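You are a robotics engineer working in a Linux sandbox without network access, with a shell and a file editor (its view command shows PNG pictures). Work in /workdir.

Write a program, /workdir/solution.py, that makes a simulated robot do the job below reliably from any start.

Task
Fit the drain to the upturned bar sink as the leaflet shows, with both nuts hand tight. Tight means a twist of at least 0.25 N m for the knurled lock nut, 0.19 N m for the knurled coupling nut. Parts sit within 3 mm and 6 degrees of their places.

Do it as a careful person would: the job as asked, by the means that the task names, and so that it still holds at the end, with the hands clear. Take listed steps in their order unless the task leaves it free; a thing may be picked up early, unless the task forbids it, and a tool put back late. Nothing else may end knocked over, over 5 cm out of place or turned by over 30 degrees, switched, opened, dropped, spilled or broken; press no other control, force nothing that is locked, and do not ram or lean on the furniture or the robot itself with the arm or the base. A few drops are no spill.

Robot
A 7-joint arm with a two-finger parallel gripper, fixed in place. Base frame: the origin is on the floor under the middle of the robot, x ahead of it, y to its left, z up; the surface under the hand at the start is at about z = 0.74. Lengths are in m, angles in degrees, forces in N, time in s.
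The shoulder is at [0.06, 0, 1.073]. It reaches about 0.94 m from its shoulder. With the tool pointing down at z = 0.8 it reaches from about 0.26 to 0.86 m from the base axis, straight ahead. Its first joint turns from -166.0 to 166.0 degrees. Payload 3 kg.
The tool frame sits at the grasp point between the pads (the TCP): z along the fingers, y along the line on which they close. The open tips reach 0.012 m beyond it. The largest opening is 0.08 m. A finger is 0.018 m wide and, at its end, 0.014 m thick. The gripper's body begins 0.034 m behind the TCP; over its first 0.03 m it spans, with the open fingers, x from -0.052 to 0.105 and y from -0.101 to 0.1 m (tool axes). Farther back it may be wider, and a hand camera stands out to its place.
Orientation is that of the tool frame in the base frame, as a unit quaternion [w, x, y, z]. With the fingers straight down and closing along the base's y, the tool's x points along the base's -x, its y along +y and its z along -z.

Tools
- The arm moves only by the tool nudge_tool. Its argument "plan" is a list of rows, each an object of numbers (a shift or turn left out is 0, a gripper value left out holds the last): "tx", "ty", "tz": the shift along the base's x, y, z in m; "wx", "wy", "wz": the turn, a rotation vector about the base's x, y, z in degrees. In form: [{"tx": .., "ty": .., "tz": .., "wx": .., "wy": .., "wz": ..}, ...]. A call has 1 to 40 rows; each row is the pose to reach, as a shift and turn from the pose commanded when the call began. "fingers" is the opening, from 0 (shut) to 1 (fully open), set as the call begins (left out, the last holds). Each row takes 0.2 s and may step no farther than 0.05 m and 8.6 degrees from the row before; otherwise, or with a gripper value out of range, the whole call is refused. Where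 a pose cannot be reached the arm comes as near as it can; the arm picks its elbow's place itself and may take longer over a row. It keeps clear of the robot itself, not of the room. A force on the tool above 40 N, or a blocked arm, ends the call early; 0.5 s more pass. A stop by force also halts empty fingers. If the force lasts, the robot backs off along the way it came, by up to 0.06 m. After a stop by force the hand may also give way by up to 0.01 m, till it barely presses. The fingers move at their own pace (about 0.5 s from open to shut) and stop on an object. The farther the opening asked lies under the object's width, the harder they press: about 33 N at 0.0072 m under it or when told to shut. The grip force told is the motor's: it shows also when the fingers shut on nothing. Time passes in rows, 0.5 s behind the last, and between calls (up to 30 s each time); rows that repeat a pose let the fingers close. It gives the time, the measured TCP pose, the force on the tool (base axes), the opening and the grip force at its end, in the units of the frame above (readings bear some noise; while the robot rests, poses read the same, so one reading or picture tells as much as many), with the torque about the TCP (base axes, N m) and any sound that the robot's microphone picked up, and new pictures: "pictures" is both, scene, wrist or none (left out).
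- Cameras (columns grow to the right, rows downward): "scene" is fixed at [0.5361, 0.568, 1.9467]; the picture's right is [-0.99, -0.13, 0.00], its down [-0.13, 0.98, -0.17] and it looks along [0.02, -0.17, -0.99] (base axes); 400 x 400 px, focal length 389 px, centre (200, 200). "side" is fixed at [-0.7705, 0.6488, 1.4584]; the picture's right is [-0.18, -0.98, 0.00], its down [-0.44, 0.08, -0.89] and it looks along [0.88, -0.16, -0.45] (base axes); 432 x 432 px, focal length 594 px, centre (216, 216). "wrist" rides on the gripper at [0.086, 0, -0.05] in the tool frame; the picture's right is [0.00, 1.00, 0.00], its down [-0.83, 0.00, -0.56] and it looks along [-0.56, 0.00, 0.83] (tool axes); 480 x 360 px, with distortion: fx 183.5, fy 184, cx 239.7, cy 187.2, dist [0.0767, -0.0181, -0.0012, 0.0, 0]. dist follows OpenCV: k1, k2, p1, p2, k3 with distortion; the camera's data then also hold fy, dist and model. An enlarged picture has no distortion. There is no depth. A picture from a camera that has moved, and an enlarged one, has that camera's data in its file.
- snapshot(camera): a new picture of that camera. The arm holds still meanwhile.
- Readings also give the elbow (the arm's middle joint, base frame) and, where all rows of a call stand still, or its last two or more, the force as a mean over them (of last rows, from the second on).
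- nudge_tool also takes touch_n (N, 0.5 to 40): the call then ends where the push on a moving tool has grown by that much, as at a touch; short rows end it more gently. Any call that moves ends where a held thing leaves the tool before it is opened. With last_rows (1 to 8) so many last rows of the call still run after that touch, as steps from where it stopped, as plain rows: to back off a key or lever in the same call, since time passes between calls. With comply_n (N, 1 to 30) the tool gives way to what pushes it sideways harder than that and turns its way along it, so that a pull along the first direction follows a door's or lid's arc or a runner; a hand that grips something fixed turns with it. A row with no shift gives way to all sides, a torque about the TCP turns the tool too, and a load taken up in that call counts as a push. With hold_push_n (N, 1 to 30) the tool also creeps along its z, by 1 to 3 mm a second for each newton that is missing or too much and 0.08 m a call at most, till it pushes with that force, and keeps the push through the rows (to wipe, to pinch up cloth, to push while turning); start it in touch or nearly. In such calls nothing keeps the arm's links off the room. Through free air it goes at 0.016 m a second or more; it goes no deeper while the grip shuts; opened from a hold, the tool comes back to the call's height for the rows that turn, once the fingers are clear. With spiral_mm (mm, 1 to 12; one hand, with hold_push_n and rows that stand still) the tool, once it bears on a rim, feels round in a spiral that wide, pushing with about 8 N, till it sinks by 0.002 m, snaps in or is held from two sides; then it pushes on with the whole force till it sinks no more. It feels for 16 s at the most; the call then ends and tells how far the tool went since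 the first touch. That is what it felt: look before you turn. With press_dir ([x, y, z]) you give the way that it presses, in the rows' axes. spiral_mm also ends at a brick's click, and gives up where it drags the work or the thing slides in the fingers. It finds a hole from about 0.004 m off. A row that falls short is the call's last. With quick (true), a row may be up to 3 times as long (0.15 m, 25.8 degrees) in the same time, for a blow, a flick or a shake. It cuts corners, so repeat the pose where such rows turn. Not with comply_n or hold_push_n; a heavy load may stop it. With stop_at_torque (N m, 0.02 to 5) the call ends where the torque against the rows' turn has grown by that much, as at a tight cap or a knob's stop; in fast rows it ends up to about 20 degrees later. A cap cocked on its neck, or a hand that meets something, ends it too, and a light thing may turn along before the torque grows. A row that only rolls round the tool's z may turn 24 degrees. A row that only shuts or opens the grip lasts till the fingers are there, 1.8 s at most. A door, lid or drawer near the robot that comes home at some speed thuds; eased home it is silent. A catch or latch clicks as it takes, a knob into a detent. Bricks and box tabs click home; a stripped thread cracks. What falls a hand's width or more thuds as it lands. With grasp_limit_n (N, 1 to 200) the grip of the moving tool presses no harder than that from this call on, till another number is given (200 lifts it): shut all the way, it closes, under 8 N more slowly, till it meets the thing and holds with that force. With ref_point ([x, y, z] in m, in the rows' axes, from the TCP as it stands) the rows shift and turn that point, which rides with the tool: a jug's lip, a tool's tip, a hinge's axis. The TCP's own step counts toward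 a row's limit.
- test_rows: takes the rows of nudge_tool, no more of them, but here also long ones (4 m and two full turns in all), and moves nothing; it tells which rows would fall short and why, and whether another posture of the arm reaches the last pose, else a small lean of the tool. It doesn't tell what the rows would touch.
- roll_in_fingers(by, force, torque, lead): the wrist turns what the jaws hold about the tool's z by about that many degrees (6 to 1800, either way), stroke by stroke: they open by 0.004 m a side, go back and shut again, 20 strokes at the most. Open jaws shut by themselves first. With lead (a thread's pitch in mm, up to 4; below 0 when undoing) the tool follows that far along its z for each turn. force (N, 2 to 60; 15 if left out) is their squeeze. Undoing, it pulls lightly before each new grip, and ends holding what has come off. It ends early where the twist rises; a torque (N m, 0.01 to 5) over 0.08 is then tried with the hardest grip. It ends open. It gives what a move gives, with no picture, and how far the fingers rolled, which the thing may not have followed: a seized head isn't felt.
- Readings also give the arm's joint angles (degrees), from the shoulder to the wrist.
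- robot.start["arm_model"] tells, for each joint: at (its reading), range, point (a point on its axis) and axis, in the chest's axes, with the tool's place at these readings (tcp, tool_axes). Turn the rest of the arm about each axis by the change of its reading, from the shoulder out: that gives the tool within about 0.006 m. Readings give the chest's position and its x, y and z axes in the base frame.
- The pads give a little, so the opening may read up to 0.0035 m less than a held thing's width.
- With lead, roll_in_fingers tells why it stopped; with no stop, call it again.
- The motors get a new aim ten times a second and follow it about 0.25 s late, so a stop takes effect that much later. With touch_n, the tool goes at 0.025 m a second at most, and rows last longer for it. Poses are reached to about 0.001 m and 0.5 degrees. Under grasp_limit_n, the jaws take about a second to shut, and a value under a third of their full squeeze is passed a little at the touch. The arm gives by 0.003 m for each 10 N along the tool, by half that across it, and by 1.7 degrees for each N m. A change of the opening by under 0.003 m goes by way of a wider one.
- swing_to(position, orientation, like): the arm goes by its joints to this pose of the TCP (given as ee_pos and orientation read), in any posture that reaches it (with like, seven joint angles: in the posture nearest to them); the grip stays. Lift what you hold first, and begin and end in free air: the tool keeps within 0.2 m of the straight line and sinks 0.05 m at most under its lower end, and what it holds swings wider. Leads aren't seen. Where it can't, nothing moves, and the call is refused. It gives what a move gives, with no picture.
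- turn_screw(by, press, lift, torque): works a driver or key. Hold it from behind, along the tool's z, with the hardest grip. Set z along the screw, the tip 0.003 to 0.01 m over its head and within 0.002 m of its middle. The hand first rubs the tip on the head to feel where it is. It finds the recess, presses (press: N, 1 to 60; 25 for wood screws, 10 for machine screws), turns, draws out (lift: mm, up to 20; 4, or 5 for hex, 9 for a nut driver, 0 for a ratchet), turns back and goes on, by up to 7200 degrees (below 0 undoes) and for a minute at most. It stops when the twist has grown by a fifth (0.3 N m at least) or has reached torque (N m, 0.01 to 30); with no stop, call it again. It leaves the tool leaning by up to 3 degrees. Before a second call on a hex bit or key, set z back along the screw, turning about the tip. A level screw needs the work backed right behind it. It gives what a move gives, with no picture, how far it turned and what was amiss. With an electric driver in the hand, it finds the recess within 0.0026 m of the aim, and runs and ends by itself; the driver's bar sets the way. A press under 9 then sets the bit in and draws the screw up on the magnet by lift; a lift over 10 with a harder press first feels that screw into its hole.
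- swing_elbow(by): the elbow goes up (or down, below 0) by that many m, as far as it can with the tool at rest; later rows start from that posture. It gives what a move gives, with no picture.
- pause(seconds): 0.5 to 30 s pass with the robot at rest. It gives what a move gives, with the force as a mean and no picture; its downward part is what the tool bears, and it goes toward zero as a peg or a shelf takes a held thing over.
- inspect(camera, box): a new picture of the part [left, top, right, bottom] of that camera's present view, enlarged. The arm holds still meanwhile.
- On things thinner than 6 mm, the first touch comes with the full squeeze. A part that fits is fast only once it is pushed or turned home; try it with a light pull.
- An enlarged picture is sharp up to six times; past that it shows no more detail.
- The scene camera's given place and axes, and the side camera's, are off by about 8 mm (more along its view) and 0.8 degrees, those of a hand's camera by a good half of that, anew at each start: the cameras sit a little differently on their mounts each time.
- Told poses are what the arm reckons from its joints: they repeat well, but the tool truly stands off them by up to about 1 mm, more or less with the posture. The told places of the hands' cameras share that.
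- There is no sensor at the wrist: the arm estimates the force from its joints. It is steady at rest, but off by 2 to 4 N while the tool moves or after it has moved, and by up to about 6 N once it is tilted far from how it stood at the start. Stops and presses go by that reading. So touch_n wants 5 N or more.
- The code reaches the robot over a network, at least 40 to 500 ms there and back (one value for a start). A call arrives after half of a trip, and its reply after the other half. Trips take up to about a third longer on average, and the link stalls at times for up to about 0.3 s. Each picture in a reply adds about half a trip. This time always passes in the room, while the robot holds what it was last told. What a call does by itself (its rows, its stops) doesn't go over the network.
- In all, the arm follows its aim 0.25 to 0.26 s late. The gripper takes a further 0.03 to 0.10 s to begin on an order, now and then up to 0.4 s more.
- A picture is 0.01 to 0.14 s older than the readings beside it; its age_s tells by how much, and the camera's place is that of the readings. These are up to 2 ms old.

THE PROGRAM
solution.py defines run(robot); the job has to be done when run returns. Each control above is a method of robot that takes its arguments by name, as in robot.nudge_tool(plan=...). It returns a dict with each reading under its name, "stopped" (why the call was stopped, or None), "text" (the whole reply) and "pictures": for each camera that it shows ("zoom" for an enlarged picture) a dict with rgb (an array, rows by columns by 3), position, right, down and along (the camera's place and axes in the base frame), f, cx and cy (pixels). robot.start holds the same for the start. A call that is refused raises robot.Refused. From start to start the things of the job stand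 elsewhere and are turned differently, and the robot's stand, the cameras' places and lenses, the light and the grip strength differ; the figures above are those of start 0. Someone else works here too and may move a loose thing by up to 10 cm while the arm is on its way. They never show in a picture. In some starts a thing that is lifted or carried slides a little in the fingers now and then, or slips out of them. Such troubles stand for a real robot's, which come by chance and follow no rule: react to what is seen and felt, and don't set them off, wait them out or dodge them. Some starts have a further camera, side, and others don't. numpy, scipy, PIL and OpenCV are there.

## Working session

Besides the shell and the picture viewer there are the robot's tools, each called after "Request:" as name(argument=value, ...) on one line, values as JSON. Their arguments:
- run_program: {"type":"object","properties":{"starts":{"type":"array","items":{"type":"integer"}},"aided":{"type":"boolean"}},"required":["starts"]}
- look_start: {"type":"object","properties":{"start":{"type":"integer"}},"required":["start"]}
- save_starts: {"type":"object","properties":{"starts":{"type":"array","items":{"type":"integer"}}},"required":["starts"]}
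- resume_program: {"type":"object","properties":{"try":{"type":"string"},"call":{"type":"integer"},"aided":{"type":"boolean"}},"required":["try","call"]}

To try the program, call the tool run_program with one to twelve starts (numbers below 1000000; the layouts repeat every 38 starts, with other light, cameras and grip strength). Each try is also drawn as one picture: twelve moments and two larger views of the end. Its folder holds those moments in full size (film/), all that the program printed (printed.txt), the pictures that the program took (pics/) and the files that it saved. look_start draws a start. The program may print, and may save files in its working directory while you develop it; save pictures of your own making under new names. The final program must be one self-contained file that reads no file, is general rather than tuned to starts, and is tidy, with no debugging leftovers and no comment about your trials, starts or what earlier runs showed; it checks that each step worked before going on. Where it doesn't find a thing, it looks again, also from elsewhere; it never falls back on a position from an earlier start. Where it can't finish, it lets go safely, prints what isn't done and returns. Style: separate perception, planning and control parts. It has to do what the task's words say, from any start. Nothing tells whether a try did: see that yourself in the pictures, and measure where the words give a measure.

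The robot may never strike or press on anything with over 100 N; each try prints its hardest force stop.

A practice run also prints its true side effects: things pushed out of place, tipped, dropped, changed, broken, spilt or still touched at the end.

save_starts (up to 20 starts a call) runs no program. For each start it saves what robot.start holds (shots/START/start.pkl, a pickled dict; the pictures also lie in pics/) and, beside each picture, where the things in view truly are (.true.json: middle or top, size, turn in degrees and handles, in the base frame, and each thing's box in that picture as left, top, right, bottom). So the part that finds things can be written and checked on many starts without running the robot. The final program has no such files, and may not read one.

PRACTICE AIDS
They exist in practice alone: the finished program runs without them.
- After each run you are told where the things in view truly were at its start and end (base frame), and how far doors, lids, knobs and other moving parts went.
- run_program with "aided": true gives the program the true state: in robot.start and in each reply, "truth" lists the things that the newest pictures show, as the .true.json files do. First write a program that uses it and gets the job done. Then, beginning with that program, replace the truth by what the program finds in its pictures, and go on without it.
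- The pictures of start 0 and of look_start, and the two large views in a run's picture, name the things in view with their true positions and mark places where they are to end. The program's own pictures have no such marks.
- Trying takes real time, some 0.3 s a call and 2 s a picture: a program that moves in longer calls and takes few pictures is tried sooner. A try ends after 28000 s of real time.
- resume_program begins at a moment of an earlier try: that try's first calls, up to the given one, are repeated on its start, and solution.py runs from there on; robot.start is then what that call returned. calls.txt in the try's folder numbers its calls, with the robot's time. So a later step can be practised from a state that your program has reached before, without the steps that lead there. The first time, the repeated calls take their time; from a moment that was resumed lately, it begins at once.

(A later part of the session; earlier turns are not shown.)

```bash
cd /workdir && cat src/b_percept.py
```

```text
# ======================================================================================
# Perception
# ======================================================================================

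LEAST_SCORE = 0.28


class View:
    """One picture with its camera, and the edges in it.

    mount: how the camera truly stands off its told place, in its own axes.
    screens: (shape, pose) pairs of things that may stand in the way.
    """

    def __init__(self, picture, mount=None, screens=()):
        self.rgb = np.ascontiguousarray(picture["rgb"])
        u, _, vt = np.linalg.svd(np.array([picture["right"], picture["down"], picture["along"]], float).T)
        self.told = Pose(np.array(picture["position"], float), u @ vt)
        self.camera = self.told if mount is None else self.told @ mount
        self.focal = np.array([picture["f"], picture.get("fy", picture["f"])], float)
        self.centre = np.array([picture["cx"], picture["cy"]], float) - 0.5
        self.dist = np.array(picture.get("dist", np.zeros(5)), float)
        self.size = np.array(self.rgb.shape[1::-1])
        self.screens = list(screens)
        self.tone = cv2.GaussianBlur(np.sqrt(self.rgb.astype(np.float32) + 12) * 20, (0, 0), 0.8)
        self._edges, self._fields = None, {}

    def project(self, points, camera=None):
        q = (camera or self.camera).to_local(points)
        xy = q[..., :2] / np.maximum(q[..., 2:], 1e-3)
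        if self.dist.any():
            k1, k2, p1, p2, _ = self.dist
            x, y = xy[..., 0], xy[..., 1]
            r2 = np.minimum(x * x + y * y, 3.5)
            gain = 1 + k1 * r2 + k2 * r2 * r2
            xy = np.stack([x * gain + 2 * p1 * x * y + p2 * (r2 + 2 * x * x),
                           y * gain + 2 * p2 * x * y + p1 * (r2 + 2 * y * y)], axis=-1)
        return xy * self.focal + self.centre

    def scale(self, point):
        """Pixels to the metre at that point."""
        return self.focal[0] / max(self.camera.to_local(point)[2], 0.02)

    def shows(self, points, margin=3):
        """Which points are in the picture with nothing known before them."""
        xy = self.project(points)
        seen = ((xy > margin) & (xy < self.size - 1 - margin)).all(axis=-1)
        for shape, pose in self.screens:
            seen &= ~shape.hides(pose.to_local(points), pose.to_local(self.camera.p))
        return seen

    def edges(self):
        if self._edges is None:
            self._edges = find_edges(self.tone)
        return self._edges

    def field(self, blur):
        if blur not in self._fields:
            self._fields[blur] = spread_edges(self.edges()[0], blur)
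        return self._fields[blur]


def sample(image, xy):
    """The image's values at the pixels xy, an array of any shape."""
    points = np.asarray(xy, np.float32).reshape(-1, 2)
    padded = np.resize(points, (max(1, -(-len(points) // 1024)), 1024, 2))
    values = cv2.remap(image, padded, None, cv2.INTER_LINEAR, borderMode=cv2.BORDER_CONSTANT)
    return values.reshape((-1,) + image.shape[2:])[:len(points)].reshape(np.shape(xy)[:-1] + image.shape[2:])


def find_edges(tone):
    """Thin colour edges as (cos, sin) of twice their normal's angle, and the level of the grain."""
    gx = cv2.Sobel(tone, cv2.CV_32F, 1, 0, scale=1 / 8)
    gy = cv2.Sobel(tone, cv2.CV_32F, 0, 1, scale=1 / 8)
    double = np.dstack([(gx * gx - gy * gy).sum(axis=2), 2 * (gx * gy).sum(axis=2)])
    power = np.linalg.norm(double, axis=2)
    strength = np.sqrt(power)
    grain = max(float(np.percentile(strength[strength > 0], 40)), 0.6) if strength.any() else 1.0
    angle = np.arctan2(double[..., 1], double[..., 0]) / 2
    across = np.dstack([np.cos(angle), np.sin(angle)])
    grid = np.dstack(np.meshgrid(*(np.arange(n, dtype=np.float32) for n in tone.shape[1::-1])))
    ridge = (strength >= sample(strength, grid + across)) & (strength > sample(strength, grid - across))
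    weight = ridge * power / (power + (3.5 * grain) ** 2) * np.abs(across).max(axis=2).clip(0.75, 1)
    return (double / (power[..., None] + 1e-9) * weight[..., None]).astype(np.float32), grain


def spread_edges(edges, blur):
    """Edges blurred so that one clear line still reads about 1 along its middle."""
    field = cv2.GaussianBlur(edges, (0, 0), blur) * np.float32(blur * np.sqrt(2 * np.pi))
    return field / np.maximum(1, np.linalg.norm(field, axis=2, keepdims=True))


def visible_outline(view, shape, pose, step):
    """The edge points that the view should show (shape's frame), their pixels and their normals."""
    eye = pose.to_local(view.camera.p)
    points, tangents = shape.outline(eye, step)
    keep = view.shows(pose.to_world(points))
    keep[keep] = ~shape.hides(points[keep], eye)
    points, tangents = points[keep], tangents[keep]
    xy = view.project(pose.to_world(points))
    along = view.project(pose.to_world(points + 0.2 * MM * tangents)) - xy
    keep = np.linalg.norm(along, axis=1) > 0.25 * 0.2 * MM * view.scale(pose.p)
    return points[keep], xy[keep], unit(along[keep]) @ np.array([[0, 1], [-1, 0]])


def agreement(views, shape, pose, shifts, tolerance, step=2.5 * MM):
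    """How well the pictures' edges bear the shape out (0 to 1) at each shift from the pose."""
    total, count = np.zeros(len(shifts)), 0
    for view in views:
        points, _, normals = visible_outline(view, shape, pose, step)
        if len(points) == 0:
            continue
        wanted = np.c_[normals[:, 0] ** 2 - normals[:, 1] ** 2, 2 * normals[:, 0] * normals[:, 1]]
        field = view.field(max(0.8, round(tolerance * view.scale(pose.p) * 2) / 2))
        xy = view.project(pose.to_world(points)[None] + shifts[:, None])
        total += (sample(field, xy) * wanted).sum(axis=(1, 2))
        count += len(points)
    return total / max(count, 25)


def lattice(reach, step):
    axes = [np.arange(-round(r / step), round(r / step) + 1) * step for r in reach]
    return np.stack(np.meshgrid(*axes), axis=-1).reshape(-1, 3)


def search(views, shape, poses, reach):
    """The best of the poses, each shifted by up to reach along the base's axes. Returns (score, pose)."""
    step = max(0.8 * MM, max(reach) / 8, 0.8 / max(v.scale(poses[0].p) for v in views))
    best = (-1.0, poses[0])
    for pose in poses:
        shifts = lattice(reach, step)
        scores = agreement(views, shape, pose, shifts, 0.5 * step, 4 * MM)
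        if scores.max() > best[0]:
            best = (float(scores.max()), pose.shifted(shifts[scores.argmax()]))
    pose = best[1]
    shifts = lattice(np.minimum(reach, 1.4 * step), step / 3)
    scores = agreement(views, shape, pose, shifts, 0.2 * step)
    return float(scores.max()), pose.shifted(shifts[scores.argmax()])


def match_edges(view, shape, pose, window, step=1.5 * MM):
    """Pairs the shape's outline with edges within window pixels: points, pixels found, normals."""
    points, xy, normals = visible_outline(view, shape, pose, step)
    offsets = np.arange(-window - 1.5, window + 1.6, 0.5)
    line = xy[:, None] + offsets[:, None] * normals[:, None]
    side = normals[:, None, ::-1] * [1, -1]
    profile = (sample(view.tone, line + side) + sample(view.tone, line) + sample(view.tone, line - side)) / 3
    slope = np.linalg.norm(profile[:, 2:] - profile[:, :-2], axis=2)
    before, here, after = slope[:, :-2], slope[:, 1:-1], slope[:, 2:]
    offsets = offsets[2:-2]
    peak = (here > before) & (here >= after) & (here > 2.5 * view.edges()[1])
    merit = peak * np.sqrt(here) * np.exp(-(offsets / window) ** 2)
    rows, best = np.arange(len(points)), merit.argmax(axis=1)
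    a, b, c = before[rows, best], here[rows, best], after[rows, best]
    keep = merit[rows, best] > 0
    found = xy + (offsets[best] + 0.25 * (a - c) / np.minimum(a - 2 * b + c, -1e-6))[:, None] * normals
    return points[keep], found[keep], normals[keep]


def edge_gaps(view, pose, match, camera=None):
    points, found, normals = match
    return ((view.project(pose.to_world(points), camera) - found) * normals).sum(axis=1)


def refine(views, shape, pose, give, windows=(3, 2, 1.5)):
    """Fits the pose to the edges. give: the play of its shift (mm) and turn (degrees) in its own axes."""
    give = np.array(give, float)

    def moved(x):
        return pose @ Pose(x[:3] * give[:3] * MM, turn(x[3:] * give[3:]))

    x = np.zeros(6)
    for window in windows:
        matches = [match_edges(view, shape, moved(x), window) for view in views]
        x = least_squares(lambda y: np.concatenate([edge_gaps(v, moved(y), m) for v, m in zip(views, matches)] + [y]),
                          x, loss="soft_l1", f_scale=0.5, max_nfev=15).x
    return moved(x)


def fit_score(views, shape, pose):
    return float(agreement(views, shape, pose, np.zeros((1, 3)), 0.3 * MM, 1.5 * MM)[0])


def likeness(view, shape, pose):
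    """How well the colour at that place suits the part (0 to 1)."""
    points = shape.skin()
    points = pose.to_world(points[~shape.hides(points, pose.to_local(view.camera.p))])
    points = points[view.shows(points)]
    if len(points) < 5:
        return 0.0
    red, green, blue = np.log(sample(view.rgb, view.project(points)) + 8.0).mean(axis=0)
    tint = np.array([red - green, green - blue, green - np.log(np.median(view.rgb[::4, ::4]) + 8)])
    unlike = np.linalg.norm((tint - shape.tint) / [0.09, 0.12, 0.25])
    return float(np.exp(-0.5 * max(0.0, unlike - 1.3) ** 2))


@dataclass
class Sighting:
    shape: object
    pose: Pose
    fit: float
    colour: float = 1.0

    @property
    def score(self):
        return self.fit * (0.3 + 0.7 * self.colour)


def leaning(pose, angles, directions=8):
    """The pose, and the same tipped by each of the angles in several directions."""
    return [pose] + [pose @ Pose(np.zeros(3), turn(angle * heading(360 * k / directions)))
                     for angle in angles for k in range(directions)]


def examine(view, part, poses, reach):
    """Fits a part to the picture, beginning from the best of the poses."""
    pose = search([view], part, poses, reach)[1]
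    pose = refine([view], part, pose, (4, 4, 4, 8, 8, 0), (4, 2.5, 1.5))
    return Sighting(part, pose, fit_score([view], part, pose), likeness(view, part, pose))


def stances(part, fallen):
    """The turns in which a part may rest: as it is laid out, or also as it may land after a fall."""
    tips = [(0, 0)]
    if fallen and part not in THIN_RINGS:
        side = {TAILPIECE: (88.8,), WASHER: (66, 114)}.get(part, (90,))
        tips += [(180, 0)] + [(tip, yaw) for tip in side for yaw in range(0, 360, 10 if part is TAILPIECE else 20)]
    return [turn(tip * heading(yaw)) for tip, yaw in tips]


def spot_parts(view, parts, floor, tile, fallen=()):
    """Finds parts that rest on the floor, a list of points with tile between them. Best first."""
    step = max(2 * MM, 1.6 / view.scale(floor.mean(axis=0)))
    shifts = lattice((0.6 * tile, 0.6 * tile, 0), step)
    sightings = []
    for part in parts:
        peaks = []
        for point in floor:
            for stance in stances(part, part in fallen):
                pose = Pose(point + (part.depth(stance[:, 2]) + 3 * MM * (part in THIN_RINGS)) * UP, stance)
                scores = agreement([view], part, pose, shifts, 0.5 * step, 5 * MM)
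                peaks.append((scores.max(), pose.shifted(shifts[scores.argmax()])))
        peaks = [(score * (0.3 + 0.7 * likeness(view, part, pose)), pose) for score, pose in peaks if score > 0.12]
        tried = []
        for score, pose in sorted(peaks, key=lambda peak: -peak[0]):
            if score > 0.1 and len(tried) < 3 + 3 * (part in fallen) and not any(alike(pose, p) for p in tried):
                tried.append(pose)
                sightings.append(examine(view, part, leaning(pose, [15]), (10 * MM, 10 * MM, 0)))
    return sort_out(sightings)


def alike(a, b):
    return np.linalg.norm(a.p - b.p) < 15 * MM and angle_between(a.axis, b.axis) < 30


def sort_out(sightings):
    """Keeps the best sighting of each part and at each place."""
    kept = []
    for new in sorted(sightings, key=lambda s: -s.score):
        taken = any(new.shape is old.shape or np.linalg.norm(flat(new.pose.p - old.pose.p))
                    < 0.6 * (new.shape.radius + old.shape.radius) for old in kept)
        if new.score > LEAST_SCORE and not taken:
            kept.append(new)
    return kept


def spot_sink(view, places, tile):
    """Finds the sink by the pads on its bottom, near one of the places (of the spud's mouth)."""
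    step = 7 * MM
    shifts = lattice((tile / 2, tile / 2, 0), step)
    peaks = []
    for place in places:
        for yaw in np.arange(0, 180, 7.5):
            pose = Pose(place, turn(yaw * UP))
            scores = agreement([view], SINK, pose, shifts, 0.5 * step, 7 * MM)
            peaks.append((scores.max(), pose.shifted(shifts[scores.argmax()])))
    sightings = []
    for _, pose in sorted(peaks, key=lambda peak: -peak[0])[:4]:
        for half in (0, 180):
            sightings.append(examine_sink(view, [pose.turned(turn((half + a) * UP), pose.p) for a in (-3, 0, 3)], 8 * MM))
    return max(sightings, key=lambda s: s.score)


def examine_sink(view, poses, reach):
    pose = search([view], SINK, poses, (reach, reach, 0))[1]
    pose = refine([view], SINK, pose, (3, 3, 1.5, 0, 0, 2))
    return Sighting(SINK, pose, fit_score([view], SINK, pose))


def calibrate(views, sink):
    """Fits the hand camera's mount and the sink's pose to pictures taken from several sides.

    Returns the mount, the sink's pose and the median misfit in pixels.
    """
    seen = []
    for view in views:
        pose = search([view], SINK, [sink.turned(turn(a * UP), sink.p) for a in (-2, 0, 2)], [14 * MM] * 3)[1]
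        seen.append(refine([view], SINK, pose, (5, 5, 5, 1.5, 1.5, 2), (5, 3, 2)))

    def unpack(x):
        return Pose(x[:3] * MM, turn(x[3:6])), Pose(sink.p + x[6:9] * MM, turn(x[9] * UP) @ sink.R)

    def gaps(x):
        mount, pose = unpack(x)
        return np.concatenate([edge_gaps(v, pose, m, v.told @ mount) for v, m in zip(views, matches)]
                              + [x[:3] / 10, x[3:6]])

    x = np.zeros(10)
    for window in (2, 3, 2):
        matches = [match_edges(view, SINK, pose, window) for view, pose in zip(views, seen)]
        x = least_squares(gaps, x, loss="soft_l1", f_scale=0.5).x
        mount, pose = unpack(x)
        seen = [pose] * len(views)
        for view in views:
            view.camera = view.told @ mount
    return mount, pose, float(np.median(np.abs(gaps(x))))
```

```bash
cd /workdir && cat src/c_plan.py src/d_control.py
```

```text
# ======================================================================================
# Planning
# ======================================================================================

def hand_axes(yaw, lean=0.0):
    """The tool's axes with the hand camera facing yaw and the fingers leaning forward that way."""
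    return turn(yaw * UP) @ turn([0, -lean, 0]) @ np.diag([-1.0, 1.0, -1.0])


class Kinematics:
    """The arm's joints, from the model that the robot gives of itself."""
    MARGIN = 4.0

    def __init__(self, start):
        model, chest = start["arm_model"], np.array(start["chest position"])
        self.at = np.array(model["at"], float)
        self.low, self.high = np.array(model["range"], float).T + [[self.MARGIN], [-self.MARGIN]]
        self.points = np.array(model["point"]) + chest
        self.axes = unit(model["axis"])
        self.tool = Pose(np.array(model["tcp"]) + chest, Rotation.from_matrix(np.array(model["tool_axes"]).T).as_matrix())
        self.shoulder = self.points[1]

    def forward(self, joints):
        """The tool's pose, and a point on each joint's axis with that axis."""
        rotations = turn(self.axes * (joints - self.at)[:, None])
        link, points, axes = upright(np.zeros(3)), [], []
        for point, axis, rotation in zip(self.points, self.axes, rotations):
            points.append(link.to_world(point))
            axes.append(link.R @ axis)
            link = link @ Pose(point - rotation @ point, rotation)
        return link @ self.tool, np.array(points), np.array(axes)

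    def solve(self, pose, like):
        """Joint angles near like that reach the pose with the elbow up, or None."""
        joints = np.array(like, float)
        low = np.maximum(self.low, [-360, -360, -360, 31, -360, -360, -360])
        for count in range(60):
            tool, points, axes = self.forward(joints)
            error = np.r_[pose.p - tool.p, 0.3 * np.radians(rotvec_of(pose.R @ tool.R.T))]
            if np.linalg.norm(error) < 0.3 * MM and count > 4:
                return joints
            jacobian = np.vstack([np.cross(axes, tool.p - points).T, 0.3 * axes.T])
            jacobian[:, (joints <= low) | (joints >= self.high)] *= 0.2
            inverse = jacobian.T @ np.linalg.inv(jacobian @ jacobian.T + 2e-4 * np.eye(6))
            ease = np.zeros(7)
            ease[2] = -0.5 * np.radians(joints[2]) * (count < 12)
            step = np.degrees(inverse @ error + ease - inverse @ (jacobian @ ease))
            joints = np.clip(joints + step * min(1, 20 / (np.abs(step).max() + 1e-9)), low, self.high)
        return None

    def posture(self, pose):
        """The plain posture for a pose: elbow up, forearm toward the wrist. None if out of reach."""
        wrist = pose.p - 0.21 * pose.axis
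        first = azimuth(wrist - self.shoulder)
        yaw = azimuth(np.cross(pose.R[:, 1], UP))
        last = wrap(first - yaw + 45) - 45
        return self.solve(pose, [first, 25, 0, 100, 0, 55, np.clip(last, self.low[6], self.high[6])])


class Scene:
    """What stands where: the sink, the loose parts, and the fixtures on the board."""
    BOARD = np.array([[-440, -180], [440, 160]]) * MM

    def __init__(self, sink):
        self.sink = sink
        self.board_z = sink.p[2] - SINK.HEIGHT
        self.loose = {}
        self.fitted = {}
        self.fixtures = []

    def things(self, but=None):
        everything = list(self.loose.items()) + list(self.fitted.items()) + self.fixtures
        return [(shape, pose) for shape, pose in everything if shape is not but]

    def screens(self, but=None):
        return [(SINK, self.sink)] + [(s, p) for s, p in self.things(but) if s is TAILPIECE or s in self.fitted]

    def on_board(self, points, margin=0.0):
        q = self.sink.to_local(points)[..., :2]
        return ((q > self.BOARD[0] + margin) & (q < self.BOARD[1] - margin)).all(axis=-1)

    def ground(self, points):
        """The height of the surface under the points."""
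        q = np.abs(self.sink.to_local(points)[..., :2]).max(axis=-1)
        z = np.where(self.on_board(points, -2 * MM), self.board_z, self.board_z - SINK.BOARD_THICKNESS)
        z = np.where(q < 141 * MM, self.board_z + 2 * MM, z)
        return np.where(q < 100 * MM, self.sink.p[2] - SINK.SPUD_HEIGHT, z)

    def room(self, points, but=None):
        """The least distance of the points from all that stands up from the ground."""
        q = self.sink.to_local(points)
        over_top = q[:, 2] + SINK.SPUD_HEIGHT
        half = 0.104 - 0.11 * np.minimum(over_top, 0)
        corner = np.abs(q[:, :2]) - (half[:, None] - 0.025)
        beside = np.linalg.norm(corner.clip(0), axis=1) + np.minimum(corner.max(axis=1), 0) - 0.025
        height = points[:, 2] - self.board_z
        behind = 0.19 + 0.45 * height - q[:, 1]
        gaps = [np.where(q[:, 2] < -SINK.SPUD_HEIGHT, beside, np.inf).min() if but is not SINK else np.inf,
                outside(np.hypot(q[:, 0], q[:, 1]) - 0.019, q[:, 2]).min(),
                outside(np.hypot(q[:, 0], q[:, 1]) - 0.023, q[:, 2] + 0.024).min(),
                outside(behind, -0.03 - q[:, 0], height - 0.3).min(),
                outside(q[:, 0] + 0.5, height - 0.07).min()]
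        for shape, pose in self.things(but):
            gaps.append(shape.distance(pose.to_local(points)).min())
        return float(min(gaps))

    def headroom(self, points):
        return float((points[:, 2] - self.ground(points)).min())


BODY_POINTS = np.vstack([block.surface(7 * MM) for block in BODY_BLOCKS[:-1]] + [BODY_BLOCKS[-1].surface(15 * MM)])


def finger_points(gap):
    return np.vstack([block.surface(4 * MM) for block in finger_blocks(gap)])


# ======================================================================================
# Control
# ======================================================================================

class Arm:
    """Moves the hand and keeps the last readings."""
    ROW_TIME = 0.2
    MOST_ROWS = 36

    def __init__(self, robot):
        self.robot = robot
        self.kinematics = Kinematics(robot.start)
        self.read(robot.start)
        self.aim = self.pose

    def read(self, reply):
        w, x, y, z = reply["orientation"]
        self.pose = Pose(np.array(reply["ee_pos"], float), Rotation.from_quat([x, y, z, w]).as_matrix())
        self.joints = np.array(reply["joint angles"], float)
        self.force = np.array(reply.get("mean force", reply["contact_force"]), float)
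        self.gap, self.stopped, self.reply = reply["finger_gap"], reply["stopped"], reply

    def call(self, tool, **arguments):
        self.read(getattr(self.robot, tool)(**arguments))
        return self.reply

    def nudge(self, poses, **options):
        """Runs one row to each pose. Returns whether the last was reached."""
        names = ("tx", "ty", "tz", "wx", "wy", "wz")
        rows = [np.r_[pose.p - self.aim.p, rotvec_of(pose.R @ self.aim.R.T)] for pose in poses]
        reply = self.call("nudge_tool", plan=[dict(zip(names, map(float, row))) for row in rows], **options)
        reached = not self.stopped and "out of reach" not in reply["text"]
        self.aim = poses[-1] if reached else self.pose
        return reached

    def follow(self, waypoints, speed=0.2, spin=40.0, rest=0, **options):
        """Goes through the poses in straight lines. Returns whether nothing stopped it."""
        path, last = [], self.aim
        for goal in waypoints:
            shift, rotvec = goal.p - last.p, rotvec_of(goal.R @ last.R.T)
            count = int(np.ceil(max(np.linalg.norm(shift) / speed, np.linalg.norm(rotvec) / spin, 1e-6) / self.ROW_TIME))
            path += [Pose(last.p + shift * k / count, turn(rotvec * k / count) @ last.R) for k in range(1, count + 1)]
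            last = goal
        while path:
            rows = []
            while path and len(rows) < self.MOST_ROWS and np.linalg.norm(rotvec_of(path[0].R @ self.aim.R.T)) < 150:
                rows.append(path.pop(0))
            if not self.nudge(rows + rows[-1:] * (0 if path else rest), **options):
                return False
        return True

    def shift(self, by, speed=0.05, rest=0, **options):
        return self.follow([self.aim.shifted(by)], speed, rest=rest, **options)

    def resync(self, share=1.0):
        """In free air: takes the measured pose for the commanded one."""
        self.aim = Pose(self.aim.p + share * (self.pose.p - self.aim.p),
                        turn(share * rotvec_of(self.pose.R @ self.aim.R.T)) @ self.aim.R)

    def settle(self, pose, within=0.3 * MM):
        """Goes exactly to a pose close by. The arm ignores tiny steps, so each try comes in from above."""
        for _ in range(3):
            self.follow([pose.shifted(2 * MM * UP), pose], 0.05, rest=1)
            miss = np.linalg.norm(flat(self.pose.p - pose.p))
            self.resync(0.6)
            if miss < within:
                break

    def hold_still(self, rows=3, **options):
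        return self.nudge([self.aim] * rows, **options)

    def sweep(self, goal, joints):
        """The poses on the way to the goal when all joints turn evenly to the given angles."""
        count = int(np.abs(joints - self.joints).max() / 5) + 1
        return [self.kinematics.forward(self.joints + (joints - self.joints) * k / count)[0] for k in range(1, count)] + [goal]

    def open(self, gap=FULL_GAP):
        self.hold_still(2, fingers=float(np.clip(gap / FULL_GAP, 0, 1)))

    def grip(self, force):
        self.hold_still(7, fingers=0.0, grasp_limit_n=float(force))


class Eye:
    """The hand camera."""

    def __init__(self, robot, arm):
        self.robot, self.arm = robot, arm
        self.lens = View(robot.snapshot(camera="wrist")["pictures"]["wrist"])
        self.told_on_tool = arm.pose.inverse() @ self.lens.told
        self.mount = upright(np.zeros(3))

    def view_of(self, picture, screens=()):
        hand = [(block, self.arm.pose) for block in finger_blocks(self.arm.gap) + [PALM]]
        return View(picture, self.mount, hand + list(screens))

    def whole(self, screens=()):
        return self.view_of(self.robot.snapshot(camera="wrist")["pictures"]["wrist"], screens)

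    def close_up(self, points, screens=()):
        """An enlarged picture round the points."""
        xy = self.lens.project(np.array(points), self.arm.pose @ self.told_on_tool @ self.mount)
        middle, half = (xy.max(axis=0) + xy.min(axis=0)) / 2, (xy.max(axis=0) - xy.min(axis=0)) / 2
        half = self.lens.size / 2 * np.clip((half / (self.lens.size / 2)).max(), 1 / 6, 1)
        middle = np.clip(middle, half, self.lens.size - half)
        box = [int(v) for v in np.r_[middle - half, middle + half]]
        return self.view_of(self.robot.inspect(camera="wrist", box=box)["pictures"]["zoom"], screens)


def round_about(shape, pose, margin):
    """Points that frame a round thing."""
    return pose.to_world([(shape.radius + margin) * heading(a) + side * (shape.height / 2 + margin / 2) * UP
                          for a in range(0, 360, 30) for side in (-1, 1)])
```

```bash
cd /workdir && for f in dev/build.sh dev/dbg.py dev/exp1.py dev/exp5.py dev/exp6.py dev/exp7.py dev/exp8.py dev/lib.py dev/t6.py dev/lay.py dev/mont.py; do echo "### $f"; cat $f; done
```

```text
### dev/build.sh
#!/bin/bash
# build.sh [extra files]: solution.py = src/*.py + extras
cd /workdir; cat src/*.py "$@" > solution.py; python3 -c "compile(open('solution.py').read(),'s','exec')"
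### dev/dbg.py

# ---- debugging harness (development only) ----
import pickle as _pk
np.set_printoptions(precision=2,suppress=True,linewidth=200)
_STD=('t','ee_pos','orientation','contact_force','moment','finger_gap','gripper_force','joint angles','elbow','chest position','chest axes',"joints allow a turn about the tool's z of",'mean force','stops so far')
_call=Arm.call
def _traced(self,tool,**a):
    r=_call(self,tool,**a)
    o={k:(round(v,3) if isinstance(v,float) else v) for k,v in a.items() if k not in('plan','position','orientation','like')}
    print(f"   [{r['t']:.0f}] {tool[:5]} n{len(a.get('plan',[]))} {o or ''} p{np.round(self.pose.p*1000,1)} F{self.force.round(1)} Mz{r['moment'][2]} g{self.gap*1000:.1f}/{r['gripper_force']} j3 {self.joints[2]:.0f}",' | '.join(x for x in r['text'].split('\n') if x.split(':')[0] not in _STD))
    return r
Arm.call=_traced
_n=[0]
def show(view,items,tag=''):
    im=view.rgb[...,::-1].copy()
    for shape,pose in items:
        for p in visible_outline(view,shape,pose,2*MM)[1]: cv2.circle(im,tuple(np.round(p*8).astype(int)),5,(0,255,0),-1,cv2.LINE_AA,3)
    _n[0]+=1; cv2.imwrite(f'd{_n[0]:03d}_{tag}.png',im)
def truth(robot,name):
    r=robot.snapshot(camera='scene')
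    for t in r.get('truth',[]):
        if t['name']==name: return t
### dev/exp1.py
def calib(arm,eye,guess):
    az=azimuth(guess.p-arm.kinematics.shoulder); views=[]
    arm.follow([Pose(guess.p+0.15*UP,hand_axes(az))])
    for yaw,lean,back,up in ((0,0,-0.04,0.10),(0,28,0.03,0.07),(80,0,0,0.04),(80,-20,-0.06,0.08),(-70,0,0,0.04),(0,0,0,0.04)):
        arm.follow([Pose(guess.p+up*UP-back*heading(az+yaw),hand_axes(az+yaw,lean))],rest=3)
        views.append(eye.close_up(guess.to_world([(x,y,z) for x in(-.06,.06) for y in (-.06,.06) for z in (-0.047,)]+[(0,0,0.02)])))
    eye.mount,sink,e=calibrate(views,guess)
    print('mount',eye.mount.p*1000,rotvec_of(eye.mount.R),'sink',sink.p*1000,rotvec_of(sink.R),e)
    for v in views: show(v,[(SINK,sink)],'cal')
    return sink
def look(eye,S,pose,reach,give,screens=(),tag=''):
    v=eye.close_up(round_about(S,pose,8*MM),screens)
    s,p=search([v],S,[pose],reach); p=refine([v],S,p,give); show(v,[(S,p)],tag)
    print(S.name,tag,round(s,2),round(fit_score([v],S,p),2),p.p*1000,p.axis*57.3)
    return p
def pick(arm,eye,S,t,yaw,force,below,board,lean=0):
    pose=upright(t['centre']); R=hand_axes(yaw,lean)
    arm.follow([Pose(flat(arm.pose.p)+0.96*UP,arm.pose.R),Pose(flat(pose.p)+0.96*UP,R),Pose(pose.p+(S.height/2+0.04)*UP,R)],rest=3,fingers=1.0)
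    pose=look(eye,S,pose,[6*MM,6*MM,3*MM],(3,3,3,3,3,0),tag='hover')
    g=pose.p+below*UP; g[2]=max(g[2],board+13.5*MM)
    arm.follow([Pose(g+0.01*UP,R)],0.08,rest=2); arm.follow([Pose(g,R)],0.03,rest=2); arm.settle(Pose(g,R))
    pose=look(eye,S,pose,[3*MM]*3,(3,3,3,3,3,0),tag='down')
    print('rel',arm.pose.to_local(pose.p)*1000)
    arm.grip(force); held=arm.pose.inverse()@pose
    arm.shift(0.04*UP,rest=3)
    pose=look(eye,S,arm.pose@held,[4*MM]*3,(3,3,3,6,6,0),tag='held'); held=arm.pose.inverse()@pose
    print('held',held.p*1000,held.axis*57.3)
    return held
def over(arm,eye,S,held,sink,yaw,height,lean=0):
    R=hand_axes(yaw,lean); p=sink.p+(height+S.height/2)*UP-R@held.p
    arm.follow([Pose(flat(arm.pose.p)+max(0.96,p[2]+0.02)*UP,arm.pose.R),Pose(flat(p)+max(0.96,p[2]+0.02)*UP,R),Pose(p,R)],rest=3); arm.settle(Pose(p,R))
    pose=look(eye,S,arm.pose@held,[4*MM]*3,(3,3,3,6,6,0),[(SINK,sink)],tag='over'); held=arm.pose.inverse()@pose
    print('held',held.p*1000,held.axis*57.3)
    v=eye.close_up(sink.to_world([(x,y,z) for x in(-.05,.05) for y in (-.05,.05) for z in (-0.047,0)]),[(S,pose)])
    s2=refine([v],SINK,sink,(1,1,1,0,0,0.2)); print('sink again',(s2.p-sink.p)*1000); show(v,[(SINK,s2),(S,pose)],'sink')
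    R=turn_onto(pose.axis,UP)@arm.pose.R; p=s2.p+(height+S.height/2)*UP-R@held.p
    arm.settle(Pose(p,R),0.15*MM)
    return held
### dev/exp5.py
def run(robot):
    arm=Arm(robot); eye=Eye(robot,arm); T={t['name']:t for t in robot.start['truth']}
    eye.mount=Pose(np.array([-1.57,4.05,0.8])*MM,turn([0.35,0.03,0.52]))
    sink=Pose(np.array([463.5,491,907.0])*MM,turn(-45.2*UP)); board=sink.p[2]-SINK.HEIGHT
    floor=sink.p[2]-0.048
    # gasket
    S=GASKET; pose=upright(T[S.name]['centre']); R=hand_axes(45)
    arm.follow([Pose(flat(pose.p)+0.96*UP,R),Pose(pose.p+0.04*UP,R)],rest=3,fingers=1.0)
    pose=look(eye,S,pose,[6*MM,6*MM,3*MM],(3,3,3,3,3,0),tag='hover')
    g=pose.p+0.02635*R[:,1]+(TIP-S.height/2)*UP
    arm.follow([Pose(g+0.006*UP,R)],0.05,rest=4,fingers=11/80); arm.settle(Pose(g+0.005*UP,R))
    look(eye,S,pose,[2*MM]*3,(3,3,3,3,3,0),tag='wall')
    arm.shift(-0.008*UP,0.005,touch_n=5); arm.hold_still(3); arm.grip(15); arm.hold_still(3)
    held=arm.pose.inverse()@pose
    arm.shift(0.04*UP,rest=3)
    pose=look(eye,S,arm.pose@held,[4*MM]*3,(3,3,3,6,6,0),tag='held'); held=arm.pose.inverse()@pose; print('held',held.p*1000,held.axis*57.3)
    held=over(arm,eye,S,held,sink,45,0.008)
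    arm.shift((sink.p[2]+TIP+0.001-arm.pose.p[2])*UP,0.02,rest=2,touch_n=6)
    look(eye,S,arm.pose@held,[4*MM]*3,(3,3,3,6,6,0),[(SINK,sink)],tag='low')
    arm.open(0.016); arm.shift(0.015*UP); arm.follow([Pose(sink.p+0.03*UP,R)],0.06,rest=3,fingers=1.0)
    pose=look(eye,S,upright([*sink.p[:2],floor+S.height/2]),[2*MM,2*MM,6*MM],(3,3,3,6,6,0),[(SINK,sink)],tag='placed'); floor+=S.height
    print(truth(robot,S.name))
    for S,force,yaw,lean in ((FIBRE_RING,8,45,0),(PRESSURE_RING,25,-45,0),(LOCK_NUT,25,45,10)):
        held=pick(arm,eye,S,T[S.name],yaw,force,0.004 if S is not LOCK_NUT else 0.007,board,lean=lean)
        held=over(arm,eye,S,held,sink,45,0.012)
        z=max(sink.p[2]-0.031,floor+S.height/2+held.p[2]+0.001)
        arm.shift((z-arm.pose.p[2])*UP,0.02,rest=2,touch_n=6)
        arm.open(0.07); arm.follow([Pose(sink.p+0.03*UP,hand_axes(45))],0.06,rest=3)
        pose=look(eye,S,upright([*sink.p[:2],floor+S.height/2+0.007*(S is LOCK_NUT)]),[2*MM,2*MM,6*MM],(3,3,3,6,6,0),[(SINK,sink)],tag='placed')
        floor+=S.height
        print(truth(robot,S.name))
    arm.follow([Pose(np.array([*sink.p[:2],pose.p[2]+0.004]),hand_axes(45))],0.06,rest=1)
    arm.call('roll_in_fingers',by=1800,force=15,torque=0.4,lead=2.2); arm.resync()
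    pose=look(eye,S,pose.shifted(-0.006*UP),[2*MM,2*MM,6*MM],(3,3,3,6,6,0),[(SINK,sink)],tag='rolled')
    print(truth(robot,S.name))
    S=WASHER
    held=pick(arm,eye,S,T[S.name],45,15,0.013,board)
    held=over(arm,eye,S,held,sink,45,0.005)
    arm.shift(-0.014*UP,0.01,rest=2,touch_n=6)
    arm.open(0.05); arm.follow([Pose(sink.p+0.04*UP,hand_axes(45))],0.06,rest=3)
    pose=look(eye,S,upright(sink.p+0.002*UP),[2*MM,2*MM,4*MM],(3,3,3,6,6,0),[(SINK,sink)],tag='placed'); print(truth(robot,S.name))
    S=TAILPIECE
    held=pick(arm,eye,S,T[S.name],45,25,0.025,board)
    held=over(arm,eye,S,held,sink,45,0.016)
    arm.shift(-0.016*UP,0.01,rest=2,touch_n=6)
    arm.open(0.06); arm.follow([Pose(sink.p+0.125*UP,hand_axes(45))],0.06,rest=3)
    pose=look(eye,S,upright(sink.p+0.047*UP),[2*MM,2*MM,4*MM],(3,3,3,6,6,0),[(SINK,sink)],tag='placed'); print(truth(robot,S.name))
    tail=pose
    S=COUPLING_NUT
    arm.follow([Pose(flat(T[S.name]['centre'])+1.04*UP,hand_axes(25))])
    held=pick(arm,eye,S,T[S.name],25,20,0.008,board,lean=15)
    arm.follow([Pose(flat(arm.pose.p)+1.04*UP,arm.pose.R)])
    held=over(arm,eye,S,held,sink,45,0.098)
    look(eye,TAILPIECE,tail,[2*MM,2*MM,2*MM],(3,3,3,1,1,0),[(SINK,sink),(S,arm.pose@held)],tag='tail')
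    arm.shift((sink.p[2]+0.092-0.028-arm.pose.p[2])*UP,0.01,rest=2,touch_n=6)
    look(eye,S,arm.pose@held,[2*MM,2*MM,4*MM],(3,3,3,6,6,0),[(SINK,sink),(TAILPIECE,tail)],tag='low')
    arm.open(0.07); arm.hold_still(3)
    pose=look(eye,S,upright(sink.p+0.006*UP),[2*MM,2*MM,6*MM],(3,3,3,6,6,0),[(SINK,sink),(TAILPIECE,tail)],tag='placed'); print(truth(robot,S.name))
    arm.shift(0.08*UP,rest=2)
### dev/exp6.py
def run(robot):
    print(robot.start.keys())
    if 'arm_model' not in robot.start:
        s0=_pk.load(open('/workdir/shots/0/start.pkl','rb'))
        for k in ('arm_model',): robot.start[k]=s0[k]
        robot.start['pictures']=s0['pictures']
    arm=Arm(robot); eye=Eye(robot,arm)
    eye.mount=Pose(np.array([-1.57,4.05,0.8])*MM,turn([0.35,0.03,0.52]))
    sink=Pose(np.array([463.3,491,907.0])*MM,turn(-45.2*UP))
    az=azimuth(sink.p-arm.kinematics.shoulder)
    S=COUPLING_NUT; nut=upright(sink.p+0.008*UP); tail=upright(sink.p+0.047*UP)
    def at(off,back=0.003,up=0.003,lean=-79): return Pose(nut.p-back*heading(az+off)+up*UP,hand_axes(az+off+180,lean))
    o=-60
    arm.follow([Pose(flat(at(o,0.09).p)+1.06*UP,hand_axes(az+60)),Pose(flat(at(o,0.09).p)+1.06*UP,at(o,lean=0).R),Pose(flat(at(o,0.09).p)+1.0*UP,at(o).R),at(o,0.06)],rest=2,fingers=64/80); print(arm.joints)
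    arm.follow([at(o)],0.04,rest=2,touch_n=8)
    for k in range(28):
        arm.follow([at(a) for a in np.linspace(o,-25,10)[1:]],rest=3,spin=42,fingers=60/80); 
        if k%3==0:
            p=look(eye,S,nut,[2*MM,2*MM,3*MM],(3,3,3,6,6,0),[(SINK,sink),(TAILPIECE,tail)],tag='nut'); print(truth(robot,S.name)); print(arm.joints)
            nut.p[2]=p.p[2]
            arm.follow([at(-25,up=0.005),at(-25)],rest=1)
        arm.grip(15); m0=arm.reply['moment'][2]
        nut.p[2]-=0.00043
        arm.follow([at(a) for a in np.linspace(-25,-95,13)[1:]],spin=30,rest=2); o=-95
        print('stroke',k,'dMz',round(arm.reply['moment'][2]-m0,2),'lag',rotvec_of(arm.aim.R@arm.pose.R.T))
        arm.open(0.06)
        nut.p[2]=max(nut.p[2],0.905)
    arm.follow([at(-95,0.08)],0.05)
### dev/exp7.py
def run(robot):
    arm=Arm(robot)
    sink=Pose(np.array([463.3,491,907.0])*MM,turn(-45.2*UP))
    az=azimuth(sink.p-arm.kinematics.shoulder)
    nut=upright(sink.p+0.001*UP)
    def at(off,back=0.003,up=0.003,lean=-79): return Pose(nut.p-back*heading(az+off)+up*UP,hand_axes(az+off+180,lean))
    def tr():
        T={t['name']:t for t in robot.snapshot(camera='scene')['truth']}
        return [(T[n]['yaw'],T[n]['centre']) for n in ('knurled coupling nut','bar sink') if n in T]
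    def mz():
        return np.round([arm.call('pause',seconds=0.5)['moment'][2] for _ in range(3)],2)
    for k in range(2):
        arm.follow([at(a) for a in np.linspace(-95,-25,10)[1:]],rest=2,spin=42,fingers=60/80)
        arm.grip(33); print('start',mz(),tr())
        for a in range(-30,-96,-5):
            arm.follow([at(a)],spin=12,rest=1); print('  a',a,mz(),tr())
            if k==1 and a<-70: break
        arm.open(0.06); print('open',mz(),tr())
        if k==1: break
### dev/exp8.py
def lookout(arm,T,h):
    az=azimuth(T-arm.kinematics.shoulder); p=T-(0.4*(h+0.05)-0.086)*heading(az)+h*UP
    r=np.linalg.norm(flat(p-arm.kinematics.shoulder))
    return Pose(p-max(0,r-0.77)*heading(az),hand_axes(az))
def run(robot):
    data=[]; T={}
    def note(r):
        for t in r.get('truth',[]): T[t['name']]=t
    note(robot.start)
    for tool in ('snapshot','inspect'):
        def wrapf(f):
            def g(**a):
                r=f(**a); note(r); data.append((tag[0],list(r['pictures'].values())[0],arm_state())); return r
            return g
        setattr(robot,tool,wrapf(getattr(robot,tool)))
    tag=['lens']; arm=Arm(robot)
    def arm_state(): return (arm.pose.p,arm.pose.R,arm.gap)
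    eye=Eye(robot,arm)
    c=np.array([*T['bar sink']['centre'][:2],0.907]) if 'bar sink' in T else np.array([T['rubber gasket']['centre'][0]+0.2263,T['rubber gasket']['centre'][1]-0.1273,0.907])
    tag[0]='cal'; sink=calib(arm,eye,Pose(c,turn(-45*UP))); board=sink.p[2]-SINK.HEIGHT
    scene=View(robot.start['pictures']['scene'])
    for side in (-1,1):
        P=sink.to_world([side*0.3,-0.01,-SINK.HEIGHT])
        arm.follow([Pose(flat(arm.pose.p)+1.05*UP,arm.pose.R),lookout(arm,P,0.30)],rest=3)
        tag[0]=f'survey{side}'; eye.whole(); eye.close_up(sink.to_world([(side*u,v,-SINK.HEIGHT) for u in (0.13,0.47) for v in (-0.19,0.19)]))
        xy=scene.project(sink.to_world([-side*0.3,-0.01,-SINK.HEIGHT])); xy=np.clip(xy,80,320)
        tag[0]=f'scene{-side}'; robot.inspect(camera='scene',box=[int(v) for v in np.r_[xy-80,xy+80]])
    for S in PARTS:
        if S.name not in T: continue
        P=np.array([*T[S.name]['centre'][:2],board])
        arm.follow([Pose(flat(arm.pose.p)+0.98*UP,arm.pose.R),Pose(flat(lookout(arm,P,0.14).p)+0.98*UP,lookout(arm,P,0.14).R),lookout(arm,P,0.14)],rest=3)
        tag[0]='wide '+S.name; eye.whole()
        tag[0]='near '+S.name; eye.close_up(round_about(S,upright(T[S.name]['centre']),20*MM))
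    _pk.dump(dict(data=data,T=T,mount=(eye.mount.p,eye.mount.R),sink=(sink.p,sink.R)),open('data.pkl','wb'))
### dev/lib.py
import sys,glob,pickle,json,os
sys.path.insert(0,'/workdir/dev')
from mont import mont
for _f in sorted(glob.glob('/workdir/src/*.py')): exec(compile(open(_f).read(),_f,'exec'))
np.set_printoptions(precision=4,suppress=True,linewidth=200)
def draw(view,items,scale=1):
    im=cv2.resize(view.rgb[...,::-1],None,fx=scale,fy=scale,interpolation=cv2.INTER_CUBIC)
    for shape,pose in items:
        for p in visible_outline(view,shape,pose,2*MM)[1]: cv2.circle(im,tuple(np.round(((p+.5)*scale-.5)*8).astype(int)),5,(0,255,0),-1,cv2.LINE_AA,3)
    return im
def loadpic(path):
    j=json.load(open(path[:-4]+'.json')); j['rgb']=cv2.imread(path)[...,::-1].copy(); return j
def truth_of(s):
    t={}
    for f in glob.glob(f'/workdir/shots/{s}/pics/*.true.json'):
        for x in json.load(open(f))['things']: t[x['name']]=x
    if 'bar sink' not in t: t['bar sink']=dict(centre=list(np.array(t['rubber gasket']['centre'][:2])+[0.2263,-0.1273])+[0.828],yaw=-45)
    return t
def sink_of(s): return Pose(np.array([*truth_of(s)['bar sink']['centre'][:2],0.907]),turn(-45*UP))
def start_of(s): return pickle.load(open(f'/workdir/shots/{s}/start.pkl','rb'))
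def load_data(s):
    d=pickle.load(open(f'/workdir/runs/018_start{s}/data.pkl','rb'))
    d['mount']=Pose(*d['mount']); d['sink']=Pose(*d['sink']); return d
DS=[1,5,10,11,13,17,25,32,3,22,29,36]
### dev/t6.py
exec(open('/workdir/dev/lib.py').read())
import time
np.set_printoptions(precision=1)
LEAST_SCORE=0.15
kind=sys.argv[1]
for s in DS:
    d=load_data(s); sk=d['sink']; out=[]
    for tag,p,a in d['data']:
        if not tag.startswith(kind) or (kind=='survey' and 'dist' in p): continue
        hand=Pose(a[0],a[1])
        v=View(p,None if kind=='scene' else d['mount'],[(SINK,sk)]+[(b,hand) for b in finger_blocks(a[2])])
        fl=sk.to_world([(u,w,-SINK.HEIGHT) for u in np.arange(-.48,.49,.06) for w in np.arange(-.24,.25,.06) if max(abs(u),abs(w))>.13]); fl=fl[v.shows(fl)]
        if kind=='wide': fl=fl[np.linalg.norm(fl-d['T'][tag[5:]]['centre'],axis=1)<0.13]
        t=time.time(); res=spot_parts(v,PARTS+(HOLDER,),fl,0.06)
        for r in res:
            tr=d['T'].get(r.shape.name) or dict(centre=sk.to_world([.25,-.07,-.154]),tilt=0)
            e=(r.pose.p-tr['centre'])*1000
            out.append(f"{r.shape.name.split()[1][:4]} {r.fit:.2f}/{r.colour:.1f}"+(' BAD' if np.hypot(*e[:2])>(30 if kind=='scene' else 6) else '')+(f" T{angle_between(r.pose.axis,UP):.0f}/{tr['tilt']}" if abs(angle_between(r.pose.axis,UP)-tr['tilt'])>5 or tr['tilt']>5 else ''))
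        out.append(f'|{time.time()-t:.0f}s|')
    print(s,'; '.join(out))
### dev/lay.py
import pickle,json,numpy as np
for s in range(38):
    d=pickle.load(open(f'shots/{s}/start.pkl','rb'))
    t={}
    for c in d['pictures']:
        for x in json.load(open(f'shots/{s}/pics/000_{c}.true.json'))['things']: t[x['name']]=x
    if 'bar sink' not in t: t['bar sink']=dict(centre=list(np.array(t['rubber gasket']['centre'][:2])+[0.2263,-0.1273]),yaw=-45)
    S=t['bar sink']; c=np.array(S['centre'][:2]); a=np.radians(S['yaw']); R=np.array([[np.cos(a),np.sin(a)],[-np.sin(a),np.cos(a)]])
    o=f"{s:2d} {c} {S['yaw']:.0f} "
    for n in ['rubber gasket','fibre friction ring','pressure ring','knurled lock nut','flanged washer','chrome tailpiece','knurled coupling nut']:
        if n in t:
            x=t[n]; p=R@(np.array(x['centre'][:2])-c)*1000
            o+=f"|{p[0]:4.0f},{p[1]:4.0f} r{np.hypot(*x['centre'][:2])*100:.0f}"+(f" T{x['tilt']}z{x['centre'][2]}" if x['tilt']>2 or x['foot_top_z'][0]<0.748 else '')
        else: o+='| -'
    print(o,[n for n in t if n not in ['rubber gasket','fibre friction ring','pressure ring','knurled lock nut','flanged washer','chrome tailpiece','knurled coupling nut','bar sink','drain job board']])
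### dev/mont.py
import sys,cv2,numpy as np,os
def mont(out,files,cols,scale=1.0,label=True):
    ims=[]
    for f in files:
        im=cv2.imread(f) if isinstance(f,str) else f
        if scale!=1: im=cv2.resize(im,None,fx=scale,fy=scale,interpolation=cv2.INTER_CUBIC if scale>1 else cv2.INTER_AREA)
        if label and isinstance(f,str): cv2.putText(im,os.path.basename(f)[:-4],(3,12),0,0.45,(0,0,255),1)
        ims.append(im)
    H=max(i.shape[0] for i in ims);W=max(i.shape[1] for i in ims)
    rows=(len(ims)+cols-1)//cols
    o=np.zeros((H*rows,W*cols,3),np.uint8)
    for k,i in enumerate(ims): o[k//cols*H:k//cols*H+i.shape[0],k%cols*W:k%cols*W+i.shape[1]]=i
    cv2.imwrite(out,o)
if __name__=='__main__':
    mont(sys.argv[1],sys.argv[4:],int(sys.argv[2]),float(sys.argv[3]))
```

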